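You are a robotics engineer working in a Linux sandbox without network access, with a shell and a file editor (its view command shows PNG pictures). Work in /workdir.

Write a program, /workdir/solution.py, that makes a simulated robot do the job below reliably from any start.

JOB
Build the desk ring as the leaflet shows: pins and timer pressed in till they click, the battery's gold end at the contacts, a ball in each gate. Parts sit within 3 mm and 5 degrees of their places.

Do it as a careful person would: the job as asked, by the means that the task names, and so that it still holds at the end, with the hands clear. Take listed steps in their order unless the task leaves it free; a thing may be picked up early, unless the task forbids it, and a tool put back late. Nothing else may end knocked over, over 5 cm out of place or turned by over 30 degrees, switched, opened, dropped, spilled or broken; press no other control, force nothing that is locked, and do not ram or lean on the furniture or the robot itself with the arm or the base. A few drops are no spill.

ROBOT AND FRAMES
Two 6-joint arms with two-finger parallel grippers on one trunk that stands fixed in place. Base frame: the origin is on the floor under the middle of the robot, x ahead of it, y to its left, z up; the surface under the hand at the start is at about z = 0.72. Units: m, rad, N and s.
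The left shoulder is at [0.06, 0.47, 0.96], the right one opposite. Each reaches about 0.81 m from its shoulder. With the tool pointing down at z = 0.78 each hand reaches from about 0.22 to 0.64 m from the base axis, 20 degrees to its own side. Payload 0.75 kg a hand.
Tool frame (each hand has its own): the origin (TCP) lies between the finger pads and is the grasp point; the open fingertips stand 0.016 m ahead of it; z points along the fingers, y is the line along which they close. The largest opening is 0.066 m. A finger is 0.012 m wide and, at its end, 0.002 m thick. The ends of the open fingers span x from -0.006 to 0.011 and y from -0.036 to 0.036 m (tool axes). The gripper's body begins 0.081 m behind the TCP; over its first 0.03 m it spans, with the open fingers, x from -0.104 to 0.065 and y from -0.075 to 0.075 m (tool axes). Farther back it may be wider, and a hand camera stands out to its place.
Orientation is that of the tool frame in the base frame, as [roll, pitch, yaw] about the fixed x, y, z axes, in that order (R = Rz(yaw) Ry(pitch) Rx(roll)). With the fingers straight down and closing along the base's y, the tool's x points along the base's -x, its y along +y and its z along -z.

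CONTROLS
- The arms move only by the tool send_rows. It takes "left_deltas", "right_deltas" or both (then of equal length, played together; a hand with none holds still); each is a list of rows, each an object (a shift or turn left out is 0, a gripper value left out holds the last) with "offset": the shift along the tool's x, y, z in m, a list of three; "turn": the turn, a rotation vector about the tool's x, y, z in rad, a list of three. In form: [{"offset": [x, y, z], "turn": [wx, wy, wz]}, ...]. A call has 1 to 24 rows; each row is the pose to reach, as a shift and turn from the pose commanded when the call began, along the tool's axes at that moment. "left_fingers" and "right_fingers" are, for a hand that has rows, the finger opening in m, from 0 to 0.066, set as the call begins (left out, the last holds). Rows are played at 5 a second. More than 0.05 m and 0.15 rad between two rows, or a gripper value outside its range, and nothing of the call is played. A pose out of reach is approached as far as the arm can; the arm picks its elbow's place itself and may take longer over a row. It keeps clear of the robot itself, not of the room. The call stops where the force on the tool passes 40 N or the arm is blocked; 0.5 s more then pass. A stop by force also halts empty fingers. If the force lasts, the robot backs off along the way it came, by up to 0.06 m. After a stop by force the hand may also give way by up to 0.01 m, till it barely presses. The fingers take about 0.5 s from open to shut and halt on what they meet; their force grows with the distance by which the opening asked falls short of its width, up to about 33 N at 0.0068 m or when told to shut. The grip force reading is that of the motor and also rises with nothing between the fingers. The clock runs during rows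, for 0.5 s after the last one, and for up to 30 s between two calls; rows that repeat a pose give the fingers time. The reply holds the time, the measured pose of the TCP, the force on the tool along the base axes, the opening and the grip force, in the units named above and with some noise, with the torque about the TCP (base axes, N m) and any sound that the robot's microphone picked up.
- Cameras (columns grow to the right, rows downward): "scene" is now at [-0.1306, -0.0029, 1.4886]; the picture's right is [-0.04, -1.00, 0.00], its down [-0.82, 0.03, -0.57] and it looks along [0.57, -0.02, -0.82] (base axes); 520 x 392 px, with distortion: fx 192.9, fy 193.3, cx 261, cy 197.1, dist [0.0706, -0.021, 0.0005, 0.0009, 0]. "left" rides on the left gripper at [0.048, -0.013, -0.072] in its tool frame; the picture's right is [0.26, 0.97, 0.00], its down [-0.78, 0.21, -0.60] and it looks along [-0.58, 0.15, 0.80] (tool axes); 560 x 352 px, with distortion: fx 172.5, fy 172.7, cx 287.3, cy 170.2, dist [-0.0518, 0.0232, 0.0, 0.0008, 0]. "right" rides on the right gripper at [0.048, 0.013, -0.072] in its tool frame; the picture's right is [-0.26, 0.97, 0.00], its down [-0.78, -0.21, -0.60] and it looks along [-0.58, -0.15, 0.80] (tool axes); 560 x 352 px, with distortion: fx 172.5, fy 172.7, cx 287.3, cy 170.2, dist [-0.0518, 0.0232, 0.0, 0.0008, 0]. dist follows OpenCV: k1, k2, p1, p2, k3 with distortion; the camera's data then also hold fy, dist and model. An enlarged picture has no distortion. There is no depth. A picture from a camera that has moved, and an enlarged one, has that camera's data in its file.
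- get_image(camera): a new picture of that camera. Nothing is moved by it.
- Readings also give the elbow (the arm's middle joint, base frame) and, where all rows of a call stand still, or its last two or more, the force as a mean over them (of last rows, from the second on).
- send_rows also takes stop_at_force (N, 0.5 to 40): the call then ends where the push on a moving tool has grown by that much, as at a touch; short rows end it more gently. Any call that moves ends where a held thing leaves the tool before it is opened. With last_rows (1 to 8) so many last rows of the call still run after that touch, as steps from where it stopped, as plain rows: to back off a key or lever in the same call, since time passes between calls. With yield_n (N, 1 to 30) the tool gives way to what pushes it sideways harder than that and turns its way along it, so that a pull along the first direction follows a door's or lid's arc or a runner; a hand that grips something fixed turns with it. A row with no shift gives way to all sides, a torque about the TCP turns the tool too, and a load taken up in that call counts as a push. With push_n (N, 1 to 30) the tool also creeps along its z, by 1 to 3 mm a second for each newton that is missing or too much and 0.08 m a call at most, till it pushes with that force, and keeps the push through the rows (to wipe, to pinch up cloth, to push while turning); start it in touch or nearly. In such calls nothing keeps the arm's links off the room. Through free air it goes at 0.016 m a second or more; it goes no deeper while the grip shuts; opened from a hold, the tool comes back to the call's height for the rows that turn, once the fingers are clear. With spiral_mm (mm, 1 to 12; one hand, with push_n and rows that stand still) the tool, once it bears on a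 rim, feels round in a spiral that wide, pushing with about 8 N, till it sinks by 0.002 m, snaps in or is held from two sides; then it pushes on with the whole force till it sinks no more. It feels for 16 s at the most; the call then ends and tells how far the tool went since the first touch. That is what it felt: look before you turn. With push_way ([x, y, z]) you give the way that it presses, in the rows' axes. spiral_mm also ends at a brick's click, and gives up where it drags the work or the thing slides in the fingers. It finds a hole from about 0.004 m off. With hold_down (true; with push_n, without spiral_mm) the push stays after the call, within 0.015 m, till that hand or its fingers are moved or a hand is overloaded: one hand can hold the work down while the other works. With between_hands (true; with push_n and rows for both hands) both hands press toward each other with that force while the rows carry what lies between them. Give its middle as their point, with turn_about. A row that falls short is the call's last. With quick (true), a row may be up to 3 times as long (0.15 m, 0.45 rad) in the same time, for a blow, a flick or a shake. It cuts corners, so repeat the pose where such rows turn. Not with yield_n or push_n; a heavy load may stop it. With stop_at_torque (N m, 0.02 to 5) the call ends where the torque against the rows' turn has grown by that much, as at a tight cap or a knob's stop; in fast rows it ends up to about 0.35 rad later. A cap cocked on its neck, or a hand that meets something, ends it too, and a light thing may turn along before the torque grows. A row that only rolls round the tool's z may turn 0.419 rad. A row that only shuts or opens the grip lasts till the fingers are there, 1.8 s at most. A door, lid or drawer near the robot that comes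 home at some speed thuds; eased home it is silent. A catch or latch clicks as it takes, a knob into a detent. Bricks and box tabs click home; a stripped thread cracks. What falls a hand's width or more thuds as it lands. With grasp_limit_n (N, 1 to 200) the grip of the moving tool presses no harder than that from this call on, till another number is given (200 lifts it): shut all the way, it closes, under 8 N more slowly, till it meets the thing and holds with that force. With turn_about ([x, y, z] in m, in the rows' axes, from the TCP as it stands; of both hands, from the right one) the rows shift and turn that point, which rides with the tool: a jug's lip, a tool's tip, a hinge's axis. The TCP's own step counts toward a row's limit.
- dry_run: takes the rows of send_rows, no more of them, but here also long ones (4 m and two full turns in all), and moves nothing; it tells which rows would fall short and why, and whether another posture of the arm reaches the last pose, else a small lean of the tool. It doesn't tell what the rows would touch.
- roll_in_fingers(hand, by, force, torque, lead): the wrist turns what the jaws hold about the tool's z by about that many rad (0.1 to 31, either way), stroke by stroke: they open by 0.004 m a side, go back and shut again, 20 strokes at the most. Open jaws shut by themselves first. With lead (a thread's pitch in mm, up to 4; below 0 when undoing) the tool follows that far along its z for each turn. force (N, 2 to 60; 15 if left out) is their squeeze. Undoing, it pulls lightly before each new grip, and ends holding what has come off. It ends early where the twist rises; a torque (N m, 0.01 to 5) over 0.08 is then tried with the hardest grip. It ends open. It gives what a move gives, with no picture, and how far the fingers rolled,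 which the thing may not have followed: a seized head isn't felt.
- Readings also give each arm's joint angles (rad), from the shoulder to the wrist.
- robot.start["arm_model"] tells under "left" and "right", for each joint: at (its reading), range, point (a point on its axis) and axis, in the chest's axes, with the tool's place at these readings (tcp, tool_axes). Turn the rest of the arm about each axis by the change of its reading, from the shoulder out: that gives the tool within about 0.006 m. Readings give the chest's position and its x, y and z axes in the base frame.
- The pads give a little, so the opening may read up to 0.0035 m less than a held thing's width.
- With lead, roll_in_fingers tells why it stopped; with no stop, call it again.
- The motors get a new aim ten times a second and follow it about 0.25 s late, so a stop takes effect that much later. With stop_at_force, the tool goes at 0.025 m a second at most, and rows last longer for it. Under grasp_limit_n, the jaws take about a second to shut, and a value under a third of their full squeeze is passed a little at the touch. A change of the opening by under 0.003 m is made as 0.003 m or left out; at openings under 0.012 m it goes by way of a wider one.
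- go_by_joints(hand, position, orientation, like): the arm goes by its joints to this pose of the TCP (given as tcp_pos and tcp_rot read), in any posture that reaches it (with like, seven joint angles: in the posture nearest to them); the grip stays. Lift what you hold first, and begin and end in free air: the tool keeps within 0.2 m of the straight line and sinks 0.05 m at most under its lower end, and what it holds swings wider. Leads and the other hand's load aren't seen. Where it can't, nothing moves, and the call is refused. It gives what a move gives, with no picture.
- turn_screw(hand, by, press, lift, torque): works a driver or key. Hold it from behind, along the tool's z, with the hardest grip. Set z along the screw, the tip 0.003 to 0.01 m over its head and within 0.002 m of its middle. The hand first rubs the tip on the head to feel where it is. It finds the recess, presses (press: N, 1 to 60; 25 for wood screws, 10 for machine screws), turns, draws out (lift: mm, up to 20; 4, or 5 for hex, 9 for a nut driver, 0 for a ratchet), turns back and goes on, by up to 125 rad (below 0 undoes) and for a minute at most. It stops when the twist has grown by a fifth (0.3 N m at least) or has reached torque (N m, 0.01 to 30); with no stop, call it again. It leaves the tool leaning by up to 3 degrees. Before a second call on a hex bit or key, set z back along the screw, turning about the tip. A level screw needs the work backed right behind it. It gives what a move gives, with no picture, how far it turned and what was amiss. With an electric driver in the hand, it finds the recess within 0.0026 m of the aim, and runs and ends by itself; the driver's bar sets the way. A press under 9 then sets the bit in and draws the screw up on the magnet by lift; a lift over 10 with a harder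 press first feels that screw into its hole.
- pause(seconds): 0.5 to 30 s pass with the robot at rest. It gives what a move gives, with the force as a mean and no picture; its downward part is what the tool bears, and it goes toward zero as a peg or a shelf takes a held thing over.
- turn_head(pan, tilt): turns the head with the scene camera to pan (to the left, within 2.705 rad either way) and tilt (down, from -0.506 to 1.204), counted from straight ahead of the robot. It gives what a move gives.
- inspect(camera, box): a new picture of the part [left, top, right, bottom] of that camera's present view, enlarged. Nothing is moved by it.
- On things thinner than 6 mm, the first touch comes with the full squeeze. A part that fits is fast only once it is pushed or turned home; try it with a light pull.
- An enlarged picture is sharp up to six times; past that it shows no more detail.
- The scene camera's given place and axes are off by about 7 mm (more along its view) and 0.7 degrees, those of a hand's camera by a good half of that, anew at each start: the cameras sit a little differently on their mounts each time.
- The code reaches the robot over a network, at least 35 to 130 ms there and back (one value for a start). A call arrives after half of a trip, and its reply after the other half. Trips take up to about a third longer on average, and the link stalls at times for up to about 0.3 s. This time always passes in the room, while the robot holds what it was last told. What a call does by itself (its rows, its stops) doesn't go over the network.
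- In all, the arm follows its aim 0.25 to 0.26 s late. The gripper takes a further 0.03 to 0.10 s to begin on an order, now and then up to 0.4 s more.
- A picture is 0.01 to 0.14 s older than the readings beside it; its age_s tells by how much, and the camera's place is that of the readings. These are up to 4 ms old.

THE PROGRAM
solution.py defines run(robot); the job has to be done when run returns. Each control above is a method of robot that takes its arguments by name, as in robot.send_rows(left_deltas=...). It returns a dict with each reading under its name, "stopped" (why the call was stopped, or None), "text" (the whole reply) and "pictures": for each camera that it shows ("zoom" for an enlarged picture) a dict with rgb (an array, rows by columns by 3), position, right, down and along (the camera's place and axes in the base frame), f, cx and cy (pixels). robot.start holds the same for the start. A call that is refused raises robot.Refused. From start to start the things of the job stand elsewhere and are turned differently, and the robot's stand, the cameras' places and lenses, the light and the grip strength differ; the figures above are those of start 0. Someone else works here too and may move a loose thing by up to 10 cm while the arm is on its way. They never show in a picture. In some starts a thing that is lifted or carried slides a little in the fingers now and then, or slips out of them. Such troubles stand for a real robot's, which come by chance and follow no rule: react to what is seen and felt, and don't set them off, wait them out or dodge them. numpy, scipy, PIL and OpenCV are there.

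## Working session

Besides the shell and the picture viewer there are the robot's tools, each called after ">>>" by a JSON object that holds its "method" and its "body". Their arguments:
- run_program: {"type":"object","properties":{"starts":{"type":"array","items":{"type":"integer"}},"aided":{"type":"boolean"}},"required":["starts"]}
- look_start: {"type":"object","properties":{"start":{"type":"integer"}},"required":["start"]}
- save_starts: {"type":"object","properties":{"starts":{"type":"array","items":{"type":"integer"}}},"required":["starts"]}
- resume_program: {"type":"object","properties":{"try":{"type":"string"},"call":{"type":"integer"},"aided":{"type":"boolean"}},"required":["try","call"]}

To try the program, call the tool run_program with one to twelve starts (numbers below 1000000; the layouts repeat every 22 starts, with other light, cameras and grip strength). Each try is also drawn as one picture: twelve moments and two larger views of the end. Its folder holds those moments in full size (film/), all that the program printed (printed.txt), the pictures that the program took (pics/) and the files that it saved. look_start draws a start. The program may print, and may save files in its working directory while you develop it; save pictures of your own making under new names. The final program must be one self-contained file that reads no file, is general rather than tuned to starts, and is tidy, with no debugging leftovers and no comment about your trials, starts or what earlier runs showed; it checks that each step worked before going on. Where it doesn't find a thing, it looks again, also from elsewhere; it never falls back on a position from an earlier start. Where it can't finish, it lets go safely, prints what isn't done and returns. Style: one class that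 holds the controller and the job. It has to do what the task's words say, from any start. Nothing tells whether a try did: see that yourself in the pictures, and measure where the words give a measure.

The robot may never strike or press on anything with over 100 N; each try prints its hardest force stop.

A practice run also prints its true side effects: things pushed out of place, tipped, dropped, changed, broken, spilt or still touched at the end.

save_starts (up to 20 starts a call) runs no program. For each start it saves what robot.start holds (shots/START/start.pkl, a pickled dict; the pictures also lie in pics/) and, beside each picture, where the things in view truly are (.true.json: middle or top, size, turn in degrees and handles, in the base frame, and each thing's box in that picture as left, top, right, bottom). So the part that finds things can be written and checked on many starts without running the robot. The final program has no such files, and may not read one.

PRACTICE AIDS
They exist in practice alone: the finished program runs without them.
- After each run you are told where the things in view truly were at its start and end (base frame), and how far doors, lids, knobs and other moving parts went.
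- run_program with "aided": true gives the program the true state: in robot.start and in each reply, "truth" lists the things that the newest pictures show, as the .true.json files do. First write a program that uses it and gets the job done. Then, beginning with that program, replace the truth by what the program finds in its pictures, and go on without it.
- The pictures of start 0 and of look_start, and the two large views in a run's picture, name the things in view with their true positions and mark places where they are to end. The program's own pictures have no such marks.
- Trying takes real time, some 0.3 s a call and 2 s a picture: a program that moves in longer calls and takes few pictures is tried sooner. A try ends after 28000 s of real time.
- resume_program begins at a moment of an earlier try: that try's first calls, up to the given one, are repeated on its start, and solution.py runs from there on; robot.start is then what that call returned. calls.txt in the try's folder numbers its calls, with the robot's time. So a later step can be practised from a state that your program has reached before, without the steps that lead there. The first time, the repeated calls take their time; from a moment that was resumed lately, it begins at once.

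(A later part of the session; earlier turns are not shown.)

```bash
cd /workdir; cat src/d_view.py src/e_find.py
```

```text
# ---------------------------------------------------------------- pictures

def told_pose(picture):
    axes = np.array([picture['right'], picture['down'], picture['along']]).T
    return frame(Rotation.from_matrix(axes).as_matrix(), picture['position'])


def make_view(picture, pose, hiding=()):
    """A picture with its camera's pose, and the things (shape, pose) that may hide others in it."""
    rgb = picture['rgb']
    return Record(rgb=rgb, tone=cv2.GaussianBlur(rgb.astype(np.float32), (0, 0), 0.6), pose=pose,
                  size=np.array(rgb.shape[1::-1]), hiding=list(hiding), maps=None, colours=None,
                  focal=np.array([picture['f'], picture.get('fy', picture['f'])]),
                  centre=np.array([picture['cx'], picture['cy']]) - 0.5,
                  lens=np.array(picture.get('dist', np.zeros(5)), float))


def pixels_of(view, points):
    local = apply(inverse(view.pose), points)
    flat = local[..., :2] / np.maximum(local[..., 2:], 1e-3)
    if view.lens.any():
        k1, k2, p1, p2, _ = view.lens
        x, y = flat[..., 0], flat[..., 1]
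        r2 = np.minimum(x * x + y * y, 4.0)
        scale = 1 + k1 * r2 + k2 * r2 ** 2
        flat = np.stack([x * scale + 2 * p1 * x * y + p2 * (r2 + 2 * x * x),
                         y * scale + p1 * (r2 + 2 * y * y) + 2 * p2 * x * y], -1)
    return flat * view.focal + view.centre


def rays_of(view, pixels):
    flat = (np.asarray(pixels, float).reshape(-1, 1, 2) - view.centre) / view.focal
    flat = cv2.undistortPoints(flat, np.eye(3), view.lens)[:, 0]
    return np.c_[flat, np.ones(len(flat))] @ view.pose[:3, :3].T


def on_plane(view, pixels, height):
    rays = rays_of(view, pixels)
    return view.pose[:3, 3] + rays * (height - view.pose[2, 3]) / np.minimum(rays[:, 2:], -1e-3)


def in_picture(view, points, margin=3):
    pixels = pixels_of(view, points)
    ahead = (points - view.pose[:3, 3]) @ view.pose[:3, 2] > 0.01
    return ahead & ((pixels > margin) & (pixels < view.size - 1 - margin)).all(-1)


def unhidden(view, points):
    """Which of these points none of the other things hides."""
    free = np.ones(len(points), bool)
    rays = points - view.pose[:3, 3]
    for shape, pose in view.hiding:
        middle = apply(pose, shape.middle) - view.pose[:3, 3]
        near = np.flatnonzero(free & (np.linalg.norm(np.cross(unit(rays), middle), axis=1) < shape.radius))
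        if len(near):
            free[near] = cast(apply(pose, shape.triangles) - view.pose[:3, 3], rays[near])[0] > 0.997
    return free


def thinned(items, most):
    return items[np.linspace(0, len(items) - 1, min(len(items), most)).astype(int)]


def outline(view, shape, pose, most=450):
    """The edge points of a shape that can be seen: their numbers, and which lie on its contour."""
    eye = apply(inverse(pose), view.pose[:3, 3])
    rays = shape.points - eye
    facing = [np.einsum('ij,ij->i', unit(rays), n) for n in shape.normals]
    contour = (facing[0] < 0) != (facing[1] < 0)
    chosen = np.flatnonzero(contour | shape.sharp & (np.maximum(*facing) < -0.04))
    chosen = thinned(chosen[in_picture(view, apply(pose, shape.points[chosen]))], 2 * most)
    share = cast(shape.triangles - eye, rays[chosen])[0]
    chosen = chosen[(1 - share) * np.linalg.norm(rays[chosen], axis=1) < 0.5 * MM]
    chosen = thinned(chosen[unhidden(view, apply(pose, shape.points[chosen]))], most)
    return chosen, contour[chosen]


def project_edges(view, shape, pose, chosen):
    """Where these edge points lie in the picture, and the way across each edge."""
    at = pixels_of(view, apply(pose, shape.points[chosen]))
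    along = unit(pixels_of(view, apply(pose, shape.points[chosen] + 1e-4 * shape.tangents[chosen])) - at)
    return at, np.c_[-along[:, 1], along[:, 0]]


def match_edges(view, at, across, width):
    """The offset to the likeliest colour step beside each point, and how much it counts."""
    reach = int(2.5 * width + 2)
    offsets = np.arange(-reach - 2, reach + 2.1, 0.5)
    profile = 0
    for side in (-1.5, 0, 1.5):
        base = at + side * np.c_[across[:, 1], -across[:, 0]]
        grid = (base[:, None] + across[:, None] * offsets[:, None]).astype(np.float32)
        profile = profile + cv2.remap(view.tone, grid, None, cv2.INTER_LINEAR, borderMode=cv2.BORDER_REPLICATE) / 3
    step = np.linalg.norm(profile[:, 4:] - profile[:, :-4], axis=2)
    before, here, after = step[:, :-2], step[:, 1:-1], step[:, 2:]
    peak = (here > before) & (here >= after)
    offsets = offsets[3:-3] + peak * 0.25 * (before - after) / np.minimum(before - 2 * here + after, -1e-6)
    strength = np.maximum(peak * here * 10 / np.sqrt(profile[:, 3:-3].mean(2) + 12) - 5, 0)
    strength = strength / (strength + 25)
    best = np.arange(len(at)), (strength * np.exp(-0.5 * (offsets / (1.3 * width)) ** 2)).argmax(1)
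    return offsets[best], strength[best]


def fit(views, shape, pose, spread, widths=(6, 4, 2.5, 1.5, 1, 1), prior=None, axes=np.eye(3)):
    """Move a shape till its edges lie on those in the pictures.

    spread tells how far it may be off the prior pose, along and about the given axes. The result has the
    pose, the share of the visible edges that were met, and what the pictures tell of the pose."""
    centred = shift(shape.middle)
    prior = (pose if prior is None else prior) @ centred
    scale = np.kron(np.eye(2), axes) / np.asarray(spread, float)
    belief = scale @ scale.T
    result, seen = Record(pose=pose, quality=0.0, count=0, knowledge=belief), None
    for number, width in enumerate(widths):
        if number % 2 == 0:
            seen = [outline(view, shape, result.pose)[0] for view in views]
        found = []
        for view, chosen in zip(views, seen):
            if len(chosen) >= 6:
                at, across = project_edges(view, shape, result.pose, chosen)
                offset, weight = match_edges(view, at, across, width)
                found.append((view, shape.points[chosen], at + across * offset[:, None], across, weight))
        for _ in range(2 if found else 0):
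            pose = result.pose @ centred
            knowledge, pull, met = belief.copy(), belief @ difference(prior, pose), []
            for view, local, goal, across, weight in found:
                points = apply(result.pose, local)
                at = pixels_of(view, points + 1e-5 * np.eye(4, 3)[:, None])
                miss = np.einsum('ij,ij->i', goal - at[3], across)
                slope = np.einsum('kij,ij->ik', at[:3] - at[3], across) / 1e-5
                slope = np.c_[slope, np.cross(points - pose[:3, 3], slope)]
                trust = weight / (1 + (miss / (0.7 * width)) ** 2) ** 2 / (0.7 + 0.8 * width) ** 2
                knowledge += slope.T @ (slope * trust[:, None])
                pull += slope.T @ (trust * miss)
                met += list(np.minimum(weight * 2, 1) * np.exp(-0.5 * (miss / 0.9) ** 2))
            result = Record(pose=displaced(pose, np.linalg.solve(knowledge, pull)) @ inverse(centred),
                            quality=np.mean(met), count=len(met), knowledge=knowledge)
    return result


def edges_met(found):
    return found.quality * found.count


def edge_maps(view):
    """For eight directions, how plain an edge across that direction is near each pixel."""
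    if view.maps is None:
        dx, dy = (cv2.Sobel(view.tone, cv2.CV_32F, *order) / 4 for order in ((1, 0), (0, 1)))
        xx, xy, yy = ((a * b).sum(2) for a, b in ((dx, dx), (dx, dy), (dy, dy)))
        view.maps = np.zeros((8, *xx.shape), np.float32)
        for plain, angle in zip(view.maps, np.arange(8, dtype=np.float32) * np.pi / 8):
            step = np.sqrt(np.abs(xx * np.cos(angle) ** 2 + xy * np.sin(2 * angle) + yy * np.sin(angle) ** 2))
            plain += cv2.GaussianBlur(cv2.dilate(step / (step + 30), np.ones((3, 3))), (0, 0), 1.2)
        view.maps[:, [0, -1]] = view.maps[:, :, [0, -1]] = 0.2
    return view.maps


def surface(view, shape, pose):
    """Points spread over what a view shows of a shape, and the colour at each."""
    triangles = apply(pose, shape.triangles) - view.pose[:3, 3]
    at = pixels_of(view, apply(pose, shape.corners))
    rays = rays_of(view, at.min(0) + np.ptp(at, axis=0) * (np.indices((12, 12)).T + 0.5) / 12)
    share, hit = cast(triangles, rays)
    met = np.isfinite(share)
    points = view.pose[:3, 3] + rays[met] * share[met, None]
    seen = unhidden(view, points)
    return points[seen], shape.colours[hit[met][seen]]


def sample(view, maps, layers, points):
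    at = np.clip(pixels_of(view, points) + 0.5, 0, view.size - 1).astype(int)
    return maps[layers, at[..., 1], at[..., 0]].mean(-1, dtype=np.float32) if len(layers) else 0.0


def colour_match(view, shape, pose, steps=np.zeros((1, 3))):
    points, colours = surface(view, shape, pose)
    return sample(view, view.colours, [list(COLOURS).index(c) for c in colours], points + steps[:, None])


def search(view, shape, poses, steps):
    """These poses, each moved by the step that best meets the picture's edges and colours; the best first."""
    scores = np.zeros((len(poses), len(steps)))
    for score, pose in zip(scores, poses):
        chosen = outline(view, shape, pose, 160)[0]
        across = project_edges(view, shape, pose, chosen)[1]
        ways = np.round(np.arctan2(across[:, 1], across[:, 0]) / np.pi * 8).astype(int) % 8
        score += sample(view, edge_maps(view), ways, apply(pose, shape.points[chosen]) + steps[:, None])
        if view.colours is not None:
            score += 0.5 * colour_match(view, shape, pose, steps)
    return (shift(steps[scores.argmax(1)]) @ poses)[np.argsort(-scores.max(1))]


def lattice(*ranges, step):
    """All shifts on a grid within these distances along x, y and z."""
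    return np.array(list(itertools.product(*(np.arange(-round(r / step), round(r / step) + 1) * step for r in ranges))))


def turned(pose, point, vector):
    """The pose turned about one of its own points."""
    centre = apply(pose, point)
    return shift(centre) @ frame(turn(vector)) @ shift(-centre) @ pose


def refind(views, shape, guess, reach, twist, lean=0.025, axes=np.eye(3)):
    """Fit a shape that may have slid and turned in the plane of the first two axes; the first view is searched."""
    spread = reach, reach, 1.5 * MM, lean, lean, twist
    fits = [fit(views, shape, guess, spread, axes=axes)]
    if fits[0].quality < 0.85:
        step = max(2.5 * np.linalg.norm(apply(guess, shape.middle) - views[0].pose[:3, 3]) / views[0].focal[0], reach / 20)
        spins = lattice(0, 0, twist, step=max(step / shape.radius, twist / 8))
        starts = search(views[0], shape, [turned(guess, shape.middle, axes @ spin) for spin in spins],
                        lattice(reach, reach, 0, step=step) @ axes.T)
        fits += [fit(views, shape, start, spread, prior=guess, axes=axes) for start in starts[:2]]
        if shape.radius < 0.02:
            fits += [fit(views, shape, start, spread, (3, 2.5, 1.5, 1, 1), guess, axes) for start in starts]
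    return max(fits, key=edges_met)


def refind_tipped(views, kind, guess, reach):
    """Fit a part that may lean on something, or lie higher or lower than was thought; a pin may lean any way."""
    shape, ways = kind.shape, about('z', np.arange(12) * np.pi / 6)[:, :3, 0]
    if kind.name == 'pin':
        guess = shift(apply(guess, kind.centre) - kind.centre)
    leans = (0.25, 0.5, 0.8, 1.2, 1.57) if kind.name == 'pin' else (0.25,)
    poses = [guess] + [turned(guess, kind.centre, lean * way) for lean in leans for way in ways]
    steps = lattice(reach + 0.006, reach + 0.006, 0, step=MM)
    starts = [start for rise in (-6, 0, 6, 12) for start in search(views[0], shape, shift(0, 0, rise * MM) @ poses, steps)[:3]]
    return max((fit(views, shape, start, [0.01, 0.01, 0.004, 0.15, 0.15, 0.15]) for start in starts), key=edges_met)


def label_up(view, pose):
    """The battery's pose, turned over if the face that is seen tells so: only its top has white print."""
    over = shift(0, 0, 17.6 * MM) @ about('x', np.pi)
    for face in (pose, pose @ over):
        points = apply(face, lattice(0.013, 0.009, 0, step=0.5 * MM) + (-0.006, 0, 0.0176))
        points = points[in_picture(view, points) & unhidden(view, points)]
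        if len(points) > 1200 and unit(view.pose[:3, 3] - points[0]) @ face[:3, 2] > 0.5:
            red = view.tone[(*pixels_of(view, points).astype(int).T[::-1], 0)]
            return face if np.percentile(red, 94) > 1.35 * np.median(red) else face @ over
    return pose


def behind(views, things):
    """The same views, with these things hiding what lies behind them."""
    return [Record(**{**vars(view), 'hiding': view.hiding + [(thing.kind.shape, thing.pose) for thing in things]})
            for view in views]


# ---------------------------------------------------------------- finding things

COLOURS = {'table': (1, 1, 1), 'white': (1.1, 1.08, 1.08), 'steel': (0.95, 0.92, 0.9), 'slate': (0.54, 0.55, 0.58),
           'grey': (0.68, 0.72, 0.8), 'black': (0.25, 0.25, 0.25), 'wood': (1.18, 1, 0.84), 'green': (0.34, 0.66, 0.52),
           'orange': (0.84, 0.45, 0.24), 'copper': (0.83, 0.45, 0.24), 'yellow': (0.98, 0.81, 0.33),
           'gold': (0.86, 0.7, 0.31), 'blue': (0.31, 0.47, 0.82), 'purple': (0.54, 0.34, 0.6)}
PLAINEST_FIRST = 'green', 'copper', 'orange', 'blue', 'purple', 'grey', 'black', 'steel'
SURVEY_SCALE = 0.9 * MM


def disc(radius):
    return cv2.getStructuringElement(cv2.MORPH_ELLIPSE, (2 * radius + 1,) * 2)


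def blurred(image, size):
    """A quick blur over about this many metres of an overhead view."""
    shrink = max(1, int(size / SURVEY_SCALE / 3))
    small = cv2.resize(image.astype(np.float32), None, fx=1 / shrink, fy=1 / shrink, interpolation=cv2.INTER_AREA)
    return cv2.resize(cv2.GaussianBlur(small, (0, 0), size / SURVEY_SCALE / shrink), image.shape[1::-1])


def colour_maps(tone, shown):
    """How well each pixel goes with each colour, judged against the bare table near it."""
    def split(rgb):
        level = rgb.mean(-1, keepdims=True)
        return (rgb - level) / (level + 0.12), np.log(level[..., 0] + 0.05)

    level = tone.mean(2) + 1
    tint = tone / level[..., None]
    plain = shown & (np.ptp(tint, axis=2) < 0.3) & (level > 0.6 * np.percentile(level[shown], 70))
    plain &= np.linalg.norm(tint - np.median(tint[plain], 0), axis=2) < 0.1
    white = (blurred(tone * plain[..., None], 0.04) + 0.02 * np.median(tone[plain], 0)) / (blurred(plain, 0.04) + 0.02)[..., None]
    hue, light = split(tone / white)
    maps = np.zeros((len(COLOURS), *shown.shape), np.float16)
    for likely, own_hue, own_light in zip(maps, *split(np.array(list(COLOURS.values()), np.float32))):
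        spread = float(0.06 + 0.22 * np.linalg.norm(own_hue) + 0.04 * (own_light < -1))
        likely += np.exp(-0.5 * (((hue - own_hue) ** 2).sum(2) / spread ** 2 + (light - own_light) ** 2 / 0.2))
    maps *= shown / (maps.max(0) + 0.1)
    around = cv2.medianBlur(level.clip(1, 255).astype(np.uint8), 13)
    glint = (level / around / 0.12 - 9.4).clip(0, 1) * (light > 0.15) * shown
    maps[list(COLOURS).index('steel')] = cv2.GaussianBlur(cv2.dilate(glint, disc(7)), (0, 0), 2)
    return maps


def overhead(views, low, high):
    """Enlarged pictures from one place joined into one that looks straight down on this part of the table."""
    eye = views[0].pose[:3, 3]
    size = ((high - low)[::-1] / SURVEY_SCALE).astype(int)
    whole = Record(pose=frame(np.array([[0, -1, 0], [-1, 0, 0], [0, 0, -1.0]]), eye), size=size, lens=np.zeros(5),
                   focal=np.full(2, (eye[2] - TABLE) / SURVEY_SCALE), centre=(high - eye[:2])[::-1] / SURVEY_SCALE,
                   hiding=[], maps=None)
    total, weights = np.zeros((*size[::-1], 3), np.float32), np.zeros(size[::-1], np.float32)
    for view in views:
        corners = np.float32(view.size * [(0.4, 0.4), (0.6, 0.4), (0.6, 0.6), (0.4, 0.6)])
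        warp = cv2.getPerspectiveTransform(corners, np.float32(pixels_of(whole, on_plane(view, corners, TABLE))))
        at = np.indices(view.size).T
        inside = np.minimum(at, view.size - 1 - at).min(-1).clip(0, 8) * (rays_of(view, at)[:, 2] < -0.2).reshape(at.shape[:2])
        tile, weight = (cv2.warpPerspective(image, warp, tuple(size), flags=way)
                        for image, way in ((view.rgb, cv2.INTER_CUBIC), (np.float32(inside), cv2.INTER_LINEAR)))
        both = (weight > 1) & (weights > 1)
        gain = np.median(total[both].sum(1) / weights[both] / (tile[both].sum(1) + 0.1)) if both.sum() > 200 else 1
        total += (weight * float(gain))[..., None] * tile
        weights += weight
    whole.shown = weights > 0
    whole.tone = cv2.GaussianBlur(total / np.maximum(weights, 1e-6)[..., None], (0, 0), 0.6)
    whole.colours = colour_maps(whole.tone, whole.shown)
    return whole


def near_edge(view, board):
    """How far ahead the table begins, in front of the board."""
    (left, top), (right, _) = pixels_of(view, board[:3, 3] + [(0, 0.35, 0), (0, -0.35, 0)]).astype(int)
    bare = view.colours[0, top:, left:right] > 0.3
    beyond = np.argmax(np.r_[bare.mean(1), 0] < 0.07)
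    rows = beyond - np.argmax(bare[:beyond][::-1], 0)
    return on_plane(view, ((left + right) / 2, top + np.median(rows)), TABLE)[0, 0]


def on_table(view, edge):
    rows = np.arange(view.size[1])
    return view.shown & (on_plane(view, np.c_[0 * rows + view.size[0] / 2, rows], TABLE)[:, :1] > edge)


def cover(view, triangles, margin=2):
    """The pixels on which these triangles lie."""
    mask = np.zeros(view.size[::-1], np.uint8)
    for corners in np.round(pixels_of(view, triangles).clip(-9000, 9000)).astype(np.int32):
        cv2.fillConvexPoly(mask, corners, 1)
    return cv2.dilate(mask, disc(margin)) > 0


def likely_pixels(view, kind, free, count):
    """The pixels round which the picture has the most of a kind's colour and of edges."""
    size = 0.45 * kind.shape.radius
    colour = view.colours[list(COLOURS).index(kind.colour)]
    interest = blurred(colour * free, size) * blurred(edge_maps(view).mean(0) * free, size)
    for _ in range(count):
        pixel = cv2.minMaxLoc(interest)[3]
        yield pixel
        cv2.circle(interest, pixel, int(1.1 * kind.shape.radius / SURVEY_SCALE), 0, -1)


def settled(view, kind, pose, heights):
    """A part moved along the line of sight till it rests on what is there."""
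    sight = apply(pose, kind.centre) - view.pose[:3, 3]
    poses = shift(np.arange(-0.04, 0.04, 0.5 * MM)[:, None] * sight / -sight[2]) @ pose
    return poses[np.argmax(headroom(heights, poses, kind.footing) < 0.25 * MM)]


def guess_at(view, kind, pixel, rests, floor, reach, rise=0.0005, lean=0.003):
    """The likeliest of the ways in which a thing can lie at a pixel, fitted to the picture."""
    radius, poses = kind.shape.radius, []
    for rest in rests:
        middle = apply(rest, kind.centre)
        place = shift(on_plane(view, pixel, floor + middle[2])[0])
        upright_round = len(kind.turns) > 2 and abs(rest[2, 2]) > 0.99
        count = 1 if upright_round else int(np.clip(radius / MM, 24, 120))
        poses += list(place @ about('z', np.arange(count) * 2 * np.pi / count) @ shift(-middle) @ rest)
    starts = search(view, kind.shape, poses, lattice(reach, reach, 0, step=1.5 * MM + radius / 60))[:5]
    fits = [fit([view], kind.shape, start, [0.01, 0.01, rise, lean, lean, 0.2], (5, 4, 3, 2, 1.5, 1, 1)) for start in starts]
    for found in fits:
        found.merit = merit(view, kind, found)
    return max(fits, key=lambda found: found.merit)


def merit(view, kind, found):
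    return found.quality * min(found.count / 20, 1) + 0.5 * np.mean(colour_match(view, kind.shape, found.pose))


def still_there(view, kind, pose, least):
    found = fit([view], kind.shape, pose, (0.003, 0.003, 0.001, 0.01, 0.01, 0.03), (3, 2, 1.5, 1))
    moved_by = np.linalg.norm(apply(found.pose, kind.shape.middle) - apply(pose, kind.shape.middle))
    return moved_by < 0.008 and merit(view, kind, found) > least


def find_fixture(view, kind, free, **freedom):
    guesses = (guess_at(view, kind, pixel, kind.rests, TABLE, reach, **freedom)
               for pixel in likely_pixels(view, kind, free, 4) for reach in (0.04, 0.09))
    return next((found.pose for found in guesses if found.merit > 0.85), None)


def find_leaflet(view, kind, board):
    behind = shift(board[0, 3] + 0.22, board[1, 3], TABLE) @ about('z', np.arange(-10, 11) * DEG)
    start = search(view, kind.shape, behind, lattice(0.11, 0.15, 0, step=3 * MM))[0]
    return fit([view], kind.shape, start, [0.01, 0.01, 0.001, 0.003, 0.003, 0.1]).pose


def find_parts(view, kind, count, things, free, heights, places):
    """The poses of up to so many more parts of a kind, among things that are known; places are made for such parts."""
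    view, = behind([view], things)
    leaning = [frame(turn(way * 0.35)) @ kind.rests[0] for way in np.r_[np.eye(2, 3), -np.eye(2, 3)]]
    pixels, firm = list(likely_pixels(view, kind, free, count + 3)), cv2.erode(heights, disc(4))
    pool = [fit([view], kind.shape, place, (0.003, 0.003, 0.001, 0.01, 0.01, 0.05), (4, 3, 2, 1.5, 1, 1)) for place in places]
    for found in pool:
        found.merit = merit(view, kind, found) + 0.04
    for rests, lean, doubt in ((kind.rests[:1], 0.003, 0), (leaning, 0.2, 0.04), (kind.rests[1:], 0.003, 0.06)):
        for pixel, floor in itertools.product(pixels if rests else (), (TABLE, BOARD_TOP, TRAY_TOP)):
            if abs(firm[cells(on_plane(view, pixel, floor + 0.008)[0])] - floor) < 6 * MM or lean > 0.1 and floor == TABLE:
                found = guess_at(view, kind, pixel, rests, floor, 0.6 * kind.shape.radius + 3 * MM, lean=lean)
                if lean > 0.1:
                    found.pose = settled(view, kind, found.pose, firm)
                found.merit -= doubt
                if headroom(firm, found.pose[None], kind.footing)[0] > -4 * MM:
                    pool.append(found)
        chosen = []
        for found in sorted(pool, key=lambda found: -found.merit):
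            sight = unit(apply(found.pose, kind.centre) - view.pose[:3, 3])
            apart = [np.linalg.norm(np.cross(sight, apply(c.pose, kind.centre) - view.pose[:3, 3])) for c in chosen]
            if len(chosen) < count and min(apart, default=1) > 0.6 * kind.shape.radius:
                chosen.append(found)
        if len(chosen) == count and chosen[-1].merit > 1.0:
            break
    return [found.pose for found in chosen if found.merit > 0.85]
```

```bash
cd /workdir; cat src/h_control.py src/z_run.py src/a_geom.py
```

```text
HOVER, SLID_OFF = 0.06, 6 * MM
MOST_STEPS, MOST_TROUBLES = 40, 11
PRESSED = 'pin', 'timer'
SEATING_PUSH = {'coil block': 5, 'gate block': 5, 'grey curve': 5, 'green curve': 5, 'pin': 2, 'timer': 12}
TROUBLES = RuntimeError, ValueError, IndexError, cv2.error
SEAT_PLAY = {'pin': (4.5 * MM, 0.25), 'battery': (3 * MM, 4 * DEG), 'ball': (2.5 * MM, np.inf)}
CALIBRATION_VIEWS = ((-0.1, 0.12, 0.16, 0.8, 0.15), (-0.02, 0.16, 0.13, 1.7, 0.3), (-0.12, 0.03, 0.13, -0.1, 0.2),
                     (-0.08, 0.1, 0.14, 3.2, -0.25), (-0.06, 0.08, 0.12, 1.0, 0.3), (-0.1, 0.1, 0.13, 0.3, 0.1))


class DeskRing:
    """The controller of both arms and the job."""

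    def __init__(self, robot):
        self.robot, self.reply, self.clicked = robot, robot.start, False
        self.arms = [Record(name=name, sign=sign, shoulder=np.array([0.06, -0.47 * sign, 0.96]), error=np.zeros(9),
                            aim=None, in_step=False, camera=None, camera_known=False, calibrated=False, parked=False,
                            holding=None, hold=None, square_hold=None, sure=True, origin=None, tries=0, mishaps=[])
                     for name, sign in (('right', 1), ('left', -1))]
        *fixtures, self.kinds = make_kit()
        self.board, self.tray, self.leaflet = (Record(kind=kind, pose=None, seat=None) for kind in fixtures)
        self.parts, self.assembly, self.troubles = [], self.board.kind.shape, 0
        self.head_error = self.edge = self.table = self.last = None

    # ------------------------------------------------------------ the robot

    def call(self, control, **arguments):
        try:
            reply = getattr(self.robot, control)(**arguments)
        except self.robot.Refused as refusal:
            raise RuntimeError(f'{control} was refused: {refusal}') from refusal
        self.reply = {**self.reply, **reply}
        self.clicked |= 'snap' in reply['text'] or 'click' in reply['text']
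        return reply

    def read_tool(self, arm):
        turned = Rotation.from_euler('xyz', self.reply[arm.name + '_tcp_rot']).as_matrix()
        return frame(turned, self.reply[arm.name + '_tcp_pos'])

    def joints(self, arm):
        return joints_at(arm, self.read_tool(arm))

    def grip(self, arm):
        return grip_at(arm, self.joints(arm))

    def opening(self, arm):
        return self.reply[arm.name + '_gripper_width']

    def swing(self, arm, joints):
        """Go by the joints; after that the arm's aim is known again."""
        tool = tool_at(arm, joints)
        self.call('go_by_joints', hand=arm.name, position=tool[:3, 3].tolist(),
                  orientation=Rotation.from_matrix(tool[:3, :3]).as_euler('xyz').tolist(),
                  like=np.insert(joints, 2, 0).tolist())
        arm.aim, arm.in_step = joints, True

    def send(self, arm, aims, fingers=None, **options):
        """Play joint aims as rows, with more rows between those that are far apart. Tells why it was stopped."""
        queue = []
        for before, aim in zip([arm.aim] + aims, aims):
            tools = tool_at(arm, np.linspace(before, aim, 7))
            steps = np.linalg.norm([difference(*pair).reshape(2, 3) for pair in zip(tools, tools[1:])], axis=2).max(0)
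            count = int(max(*6 * steps / (0.045, 0.14), np.abs(aim - before).max() / 0.14)) + 1
            queue += list(np.linspace(before, aim, count + 1)[1:])
        while queue:
            batch, queue = queue[:24], queue[24:]
            rows = inverse(tool_at(arm, arm.aim)) @ tool_at(arm, np.array(batch))
            order = {arm.name + '_deltas': [{'offset': row[:3, 3].tolist(), 'turn': turn_of(row).tolist()} for row in rows]}
            if fingers is not None:
                order[arm.name + '_fingers'], fingers = float(np.clip(fingers, 0, 0.066)), None
            stopped = self.call('send_rows', **order, **options)['stopped']
            arm.aim, arm.parked = batch[-1], False
            if stopped or options:
                arm.aim, arm.in_step = self.joints(arm) - friction_lag(self.joints(arm), 0), False
            if options and not stopped:
                self.swing(arm, arm.aim)
            if stopped:
                return stopped
        return None

    def follow(self, arm, path, push=None, fingers=None):
        """Take the joints along a path, aiming past their friction; push is a force to end with."""
        path = np.array([self.joints(arm), *path])
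        ways = np.clip(np.gradient(path, axis=0) * len(path) / 0.002, -1, 1)
        aims = [joints - friction_lag(joints, way) for joints, way in zip(path, ways)]
        if push is not None:
            pushed = pushing(arm, path[-1], push)
            aims += [(aims[-1] + pushed) / 2, pushed]
        stopped = self.send(arm, aims + aims[-1:], fingers)
        if stopped and push is None:
            raise RuntimeError(f'the {arm.name} arm was {stopped}')

    def line(self, arm, *goals, step=0.02, **options):
        """Move the grip straight from pose to pose, by steps of this length."""
        path = []
        for start, goal in zip((self.grip(arm), *goals), goals):
            way = difference(goal, start)
            count = int(max(np.linalg.norm(way[:3]) / step, np.linalg.norm(way[3:]) / 0.1)) + 1
            path += [joints_for(arm, displaced(start, way * k / count)) for k in range(1, count + 1)]
        self.follow(arm, path, **options)

    def set_fingers(self, arm, opening):
        """Open or shut the fingers with the arm at ease; a stop halts them, so they are told once more."""
        for _ in range(2):
            at_ease = self.joints(arm) - friction_lag(self.joints(arm), 0)
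            if opening and np.abs(arm.aim - at_ease).max() > 0.03:
                self.send(arm, list(np.linspace(arm.aim, at_ease, 5)[1:]))
            if not self.send(arm, [at_ease] * 4, opening):
                return

    def bear_down(self, arm, goal):
        """Push straight down toward a grip pose, harder and harder, till there is a click or the hand slides off."""
        for force in range(4, 33, 4):
            off = (self.grip(arm) - goal)[:3, 3]
            if self.clicked or self.reply[arm.name + '_contact_force'][2] > 32 or np.linalg.norm(off[:2]) > SLID_OFF:
                return
            if self.send(arm, [pushing(arm, joints_for(arm, shift(off * (-0.7, -0.7, 0.5)) @ goal), -force * UP)] * 3):
                return

    def travel(self, arm, goal, fingers=None):
        """Go to a grip pose by the joints, with the shoulder raised enough to pass over everything."""
        for other in self.arms:
            if other is not arm:
                self.park(other)
        if self.grip(arm)[2, 3] < TABLE + 0.07:
            self.line(arm, drawn_back(self.grip(arm), HOVER))
        start, end = self.joints(arm), joints_for(arm, goal)
        body = [HAND_BODY, *fingers_at(np.array([0.02, 0.066]))]
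        if arm.holding:
            body.append(apply(inverse(arm.hold), arm.holding.kind.footing))
        heights, shares = self.ground()[12], np.linspace(0, 1, 41)
        for lift in (0, 0.06, 0.12, 0.2, 0.3, 0.45, 0.7):
            path = start + np.outer(shares, end - start)
            path[:, 1] -= np.interp(shares, (0, 0.2, 0.8, 1), (0, lift, lift, 0))
            room = headroom(heights, grip_at(arm, path), np.vstack(body))
            if (room > np.interp(shares, (0, 0.2, 0.8, 1), (room[0], 0.03, 0.03, room[-1])).clip(None, 0.03) - 0.008).all():
                break
        self.follow(arm, path[[8, 32, 40]], fingers=fingers)
        aside = np.linalg.norm((self.grip(arm) - goal)[:2, 3])
        if aside > 3.5 * MM or np.abs(self.joints(arm) - end).max() > 0.025 or not arm.in_step:
            self.swing(arm, end - friction_lag(end, 0))

    def park(self, arm):
        """Take a hand out of the other's way and out of the head's view."""
        if not arm.parked:
            goal = pointing((0.3, -0.6 * arm.sign, 1.03), 0)
            arm.parked = True
            if self.table is None:
                self.swing(arm, joints_for(arm, goal))
            else:
                self.travel(arm, goal)
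            arm.parked = True

    # ------------------------------------------------------------ cameras

    def look(self, arm, around=None, radius=0.0):
        """A picture from a hand, enlarged round a point if one is given."""
        if around is None:
            picture = self.call('get_image', camera=arm.name)['pictures'][arm.name]
        else:
            wide = make_view(self.robot.start['pictures'][arm.name], self.grip(arm) @ arm.camera)
            at = pixels_of(wide, around + radius * np.r_[np.eye(3), -np.eye(3)])
            half = min(max((np.ptp(at, axis=0) / wide.size).max() / 2, 1 / 9), 0.5) * wide.size
            middle = np.clip((at.min(0) + at.max(0)) / 2, half, wide.size - half)
            part = [int(v) for v in np.r_[middle - half, middle + half]]
            picture = self.call('inspect', camera=arm.name, box=part)['pictures']['zoom']
        grip = self.grip(arm)
        fingers = make_shape(finger_pair(self.opening(arm) / MM, 1), 100)
        return make_view(picture, grip @ arm.camera, [(fingers, grip)])

    def calibrate_camera(self, arm):
        """Find where the camera sits on the hand from the outline of the open fingers."""
        picture = self.call('get_image', camera=arm.name)['pictures'][arm.name]
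        told = inverse(self.read_tool(arm) @ PAD_OFFSET) @ told_pose(picture)
        tips = make_shape(finger_pair(self.opening(arm) / MM, root=-34), 0.7)
        keep = tips.points[:, 2] > -0.03
        tips = Record(**{**vars(tips), 'points': tips.points[keep], 'tangents': tips.tangents[keep],
                         'sharp': tips.sharp[keep] & False, 'normals': [n[keep] for n in tips.normals]})
        arm.camera = told
        views = [make_view(picture, told), self.look(arm, apply(self.grip(arm), (0, 0, 0.005)), 0.045)]
        views[1].pose, views[1].hiding = told, []
        start = search(views[0], tips, [np.eye(4)], lattice(0.013, 0.011, 0.014, step=MM))[0]
        found = fit(views, tips, start, [0.005] * 3 + [0.4 * DEG] * 3, (6, 4, 3, 3, 2, 2, 1.5, 1, 1, 1))
        arm.camera = inverse(found.pose) @ told
        arm.camera_known = found.quality > 0.85

    def calibrate_arm(self, arm):
        """Find how far the joints are off their readings, by looking at the board from several postures."""
        shape, middle, sightings, arm.error = self.assembly, shift(self.assembly.middle), [], np.zeros(9)
        if arm.camera is None:
            self.calibrate_camera(arm)

        def misfit(error):
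            misses = [root @ difference(grip_at(arm, joints, error) @ seen @ middle, self.board.pose @ middle) / 3
                      for joints, seen, root in sightings]
            return np.r_[np.ravel(misses), error / (0.025, 0.004, 0.004, 0.04, 0.03, 0.06, 0.016, 0.016, 0.003)]

        for ahead, aside, height, bearing, lean in CALIBRATION_VIEWS:
            goal = pointing(self.board.pose[:3, 3] + (ahead, -arm.sign * aside, height), arm.sign * bearing, lean)
            while leeway(joints_for(arm, goal)) < 0:
                goal = shift(0.02 * (arm.shoulder - goal[:3, 3]) * (1, 1, 0)) @ goal
            self.travel(arm, goal, fingers=0.066)
            if not arm.camera_known:
                self.calibrate_camera(arm)
            view, = behind([self.look(arm)], self.things(self.board, self.leaflet))
            reach = 0.012 if sightings else 0.055
            starts = search(view, shape, self.board.pose @ about('z', np.arange(-3, 4) * 2 * DEG), lattice(reach, reach, 0, step=3 * MM))
            found = max((fit([view], shape, start, [0.02] * 3 + [0.08] * 3, (8, 6, 4, 4, 3, 2, 1.5, 1, 1))
                         for start in starts[:2]), key=lambda found: found.quality)
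            if arm.camera_known and found.quality > 0.55:
                root = np.linalg.cholesky(found.knowledge).T
                sightings.append((self.joints(arm), inverse(self.grip(arm)) @ found.pose, root))
                arm.error = least_squares(misfit, arm.error, x_scale=0.01, loss='soft_l1').x
            if len(sightings) >= 4 and np.abs(misfit(arm.error)).mean() < 2:
                return
        arm.error = np.zeros(9)
        raise RuntimeError(f'the {arm.name} hand does not see the board well')


def run(robot):
    job = DeskRing(robot)
    job.build()
    job.finish()
import itertools
from contextlib import suppress
from types import SimpleNamespace as Record

import cv2
import numpy as np
from scipy.optimize import least_squares
from scipy.spatial import ConvexHull
from scipy.spatial.transform import Rotation

MM = 1e-3
DEG = np.pi / 180
UP = np.array([0.0, 0.0, 1.0])


# ---------------------------------------------------------------- frames

def turn(vector):
    return cv2.Rodrigues(np.asarray(vector, float))[0]


def turn_of(rotation):
    return Rotation.from_matrix(rotation[:3, :3]).as_rotvec()


def frame(rotation, place=(0, 0, 0)):
    pose = np.zeros(np.broadcast_shapes(np.shape(rotation)[:-2], np.shape(place)[:-1]) + (4, 4))
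    pose[..., :3, :3], pose[..., :3, 3], pose[..., 3, 3] = rotation, place, 1
    return pose


def shift(*place):
    return frame(np.eye(3), place[0] if len(place) == 1 else place)


def about(axis, angle):
    """The pose (or poses) turned about the x, y or z axis."""
    pose = frame(np.eye(3), np.zeros(np.shape(angle) + (3,)))
    i, j = {'x': (1, 2), 'y': (2, 0), 'z': (0, 1)}[axis]
    pose[..., i, i] = pose[..., j, j] = np.cos(angle)
    pose[..., j, i], pose[..., i, j] = np.sin(angle), -np.sin(angle)
    return pose


def inverse(pose):
    back = np.swapaxes(pose[..., :3, :3], -1, -2)
    return frame(back, -(back @ pose[..., :3, 3:])[..., 0])


def apply(pose, points):
    return np.asarray(points) @ pose[:3, :3].T + pose[:3, 3]


def unit(v):
    return v / np.maximum(np.linalg.norm(v, axis=-1, keepdims=True), 1e-12)


def difference(pose, origin):
    """Shift and turn from origin to pose, along the axes that both are given in."""
    return np.r_[pose[:3, 3] - origin[:3, 3], turn_of(pose[:3, :3] @ origin[:3, :3].T)]


def displaced(pose, step):
    return frame(turn(step[3:]) @ pose[:3, :3], pose[:3, 3] + step[:3])


def heading(pose):
    return np.arctan2(pose[1, 0], pose[0, 0])


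def levelled(pose, height):
    return shift(*pose[:2, 3], height) @ about('z', heading(pose))


def wrap(angle):
    return (angle + np.pi) % (2 * np.pi) - np.pi


def turn_between(a, b):
    axis = np.cross(a, b)
    return turn(unit(axis) * np.arctan2(np.linalg.norm(axis), a @ b))
```

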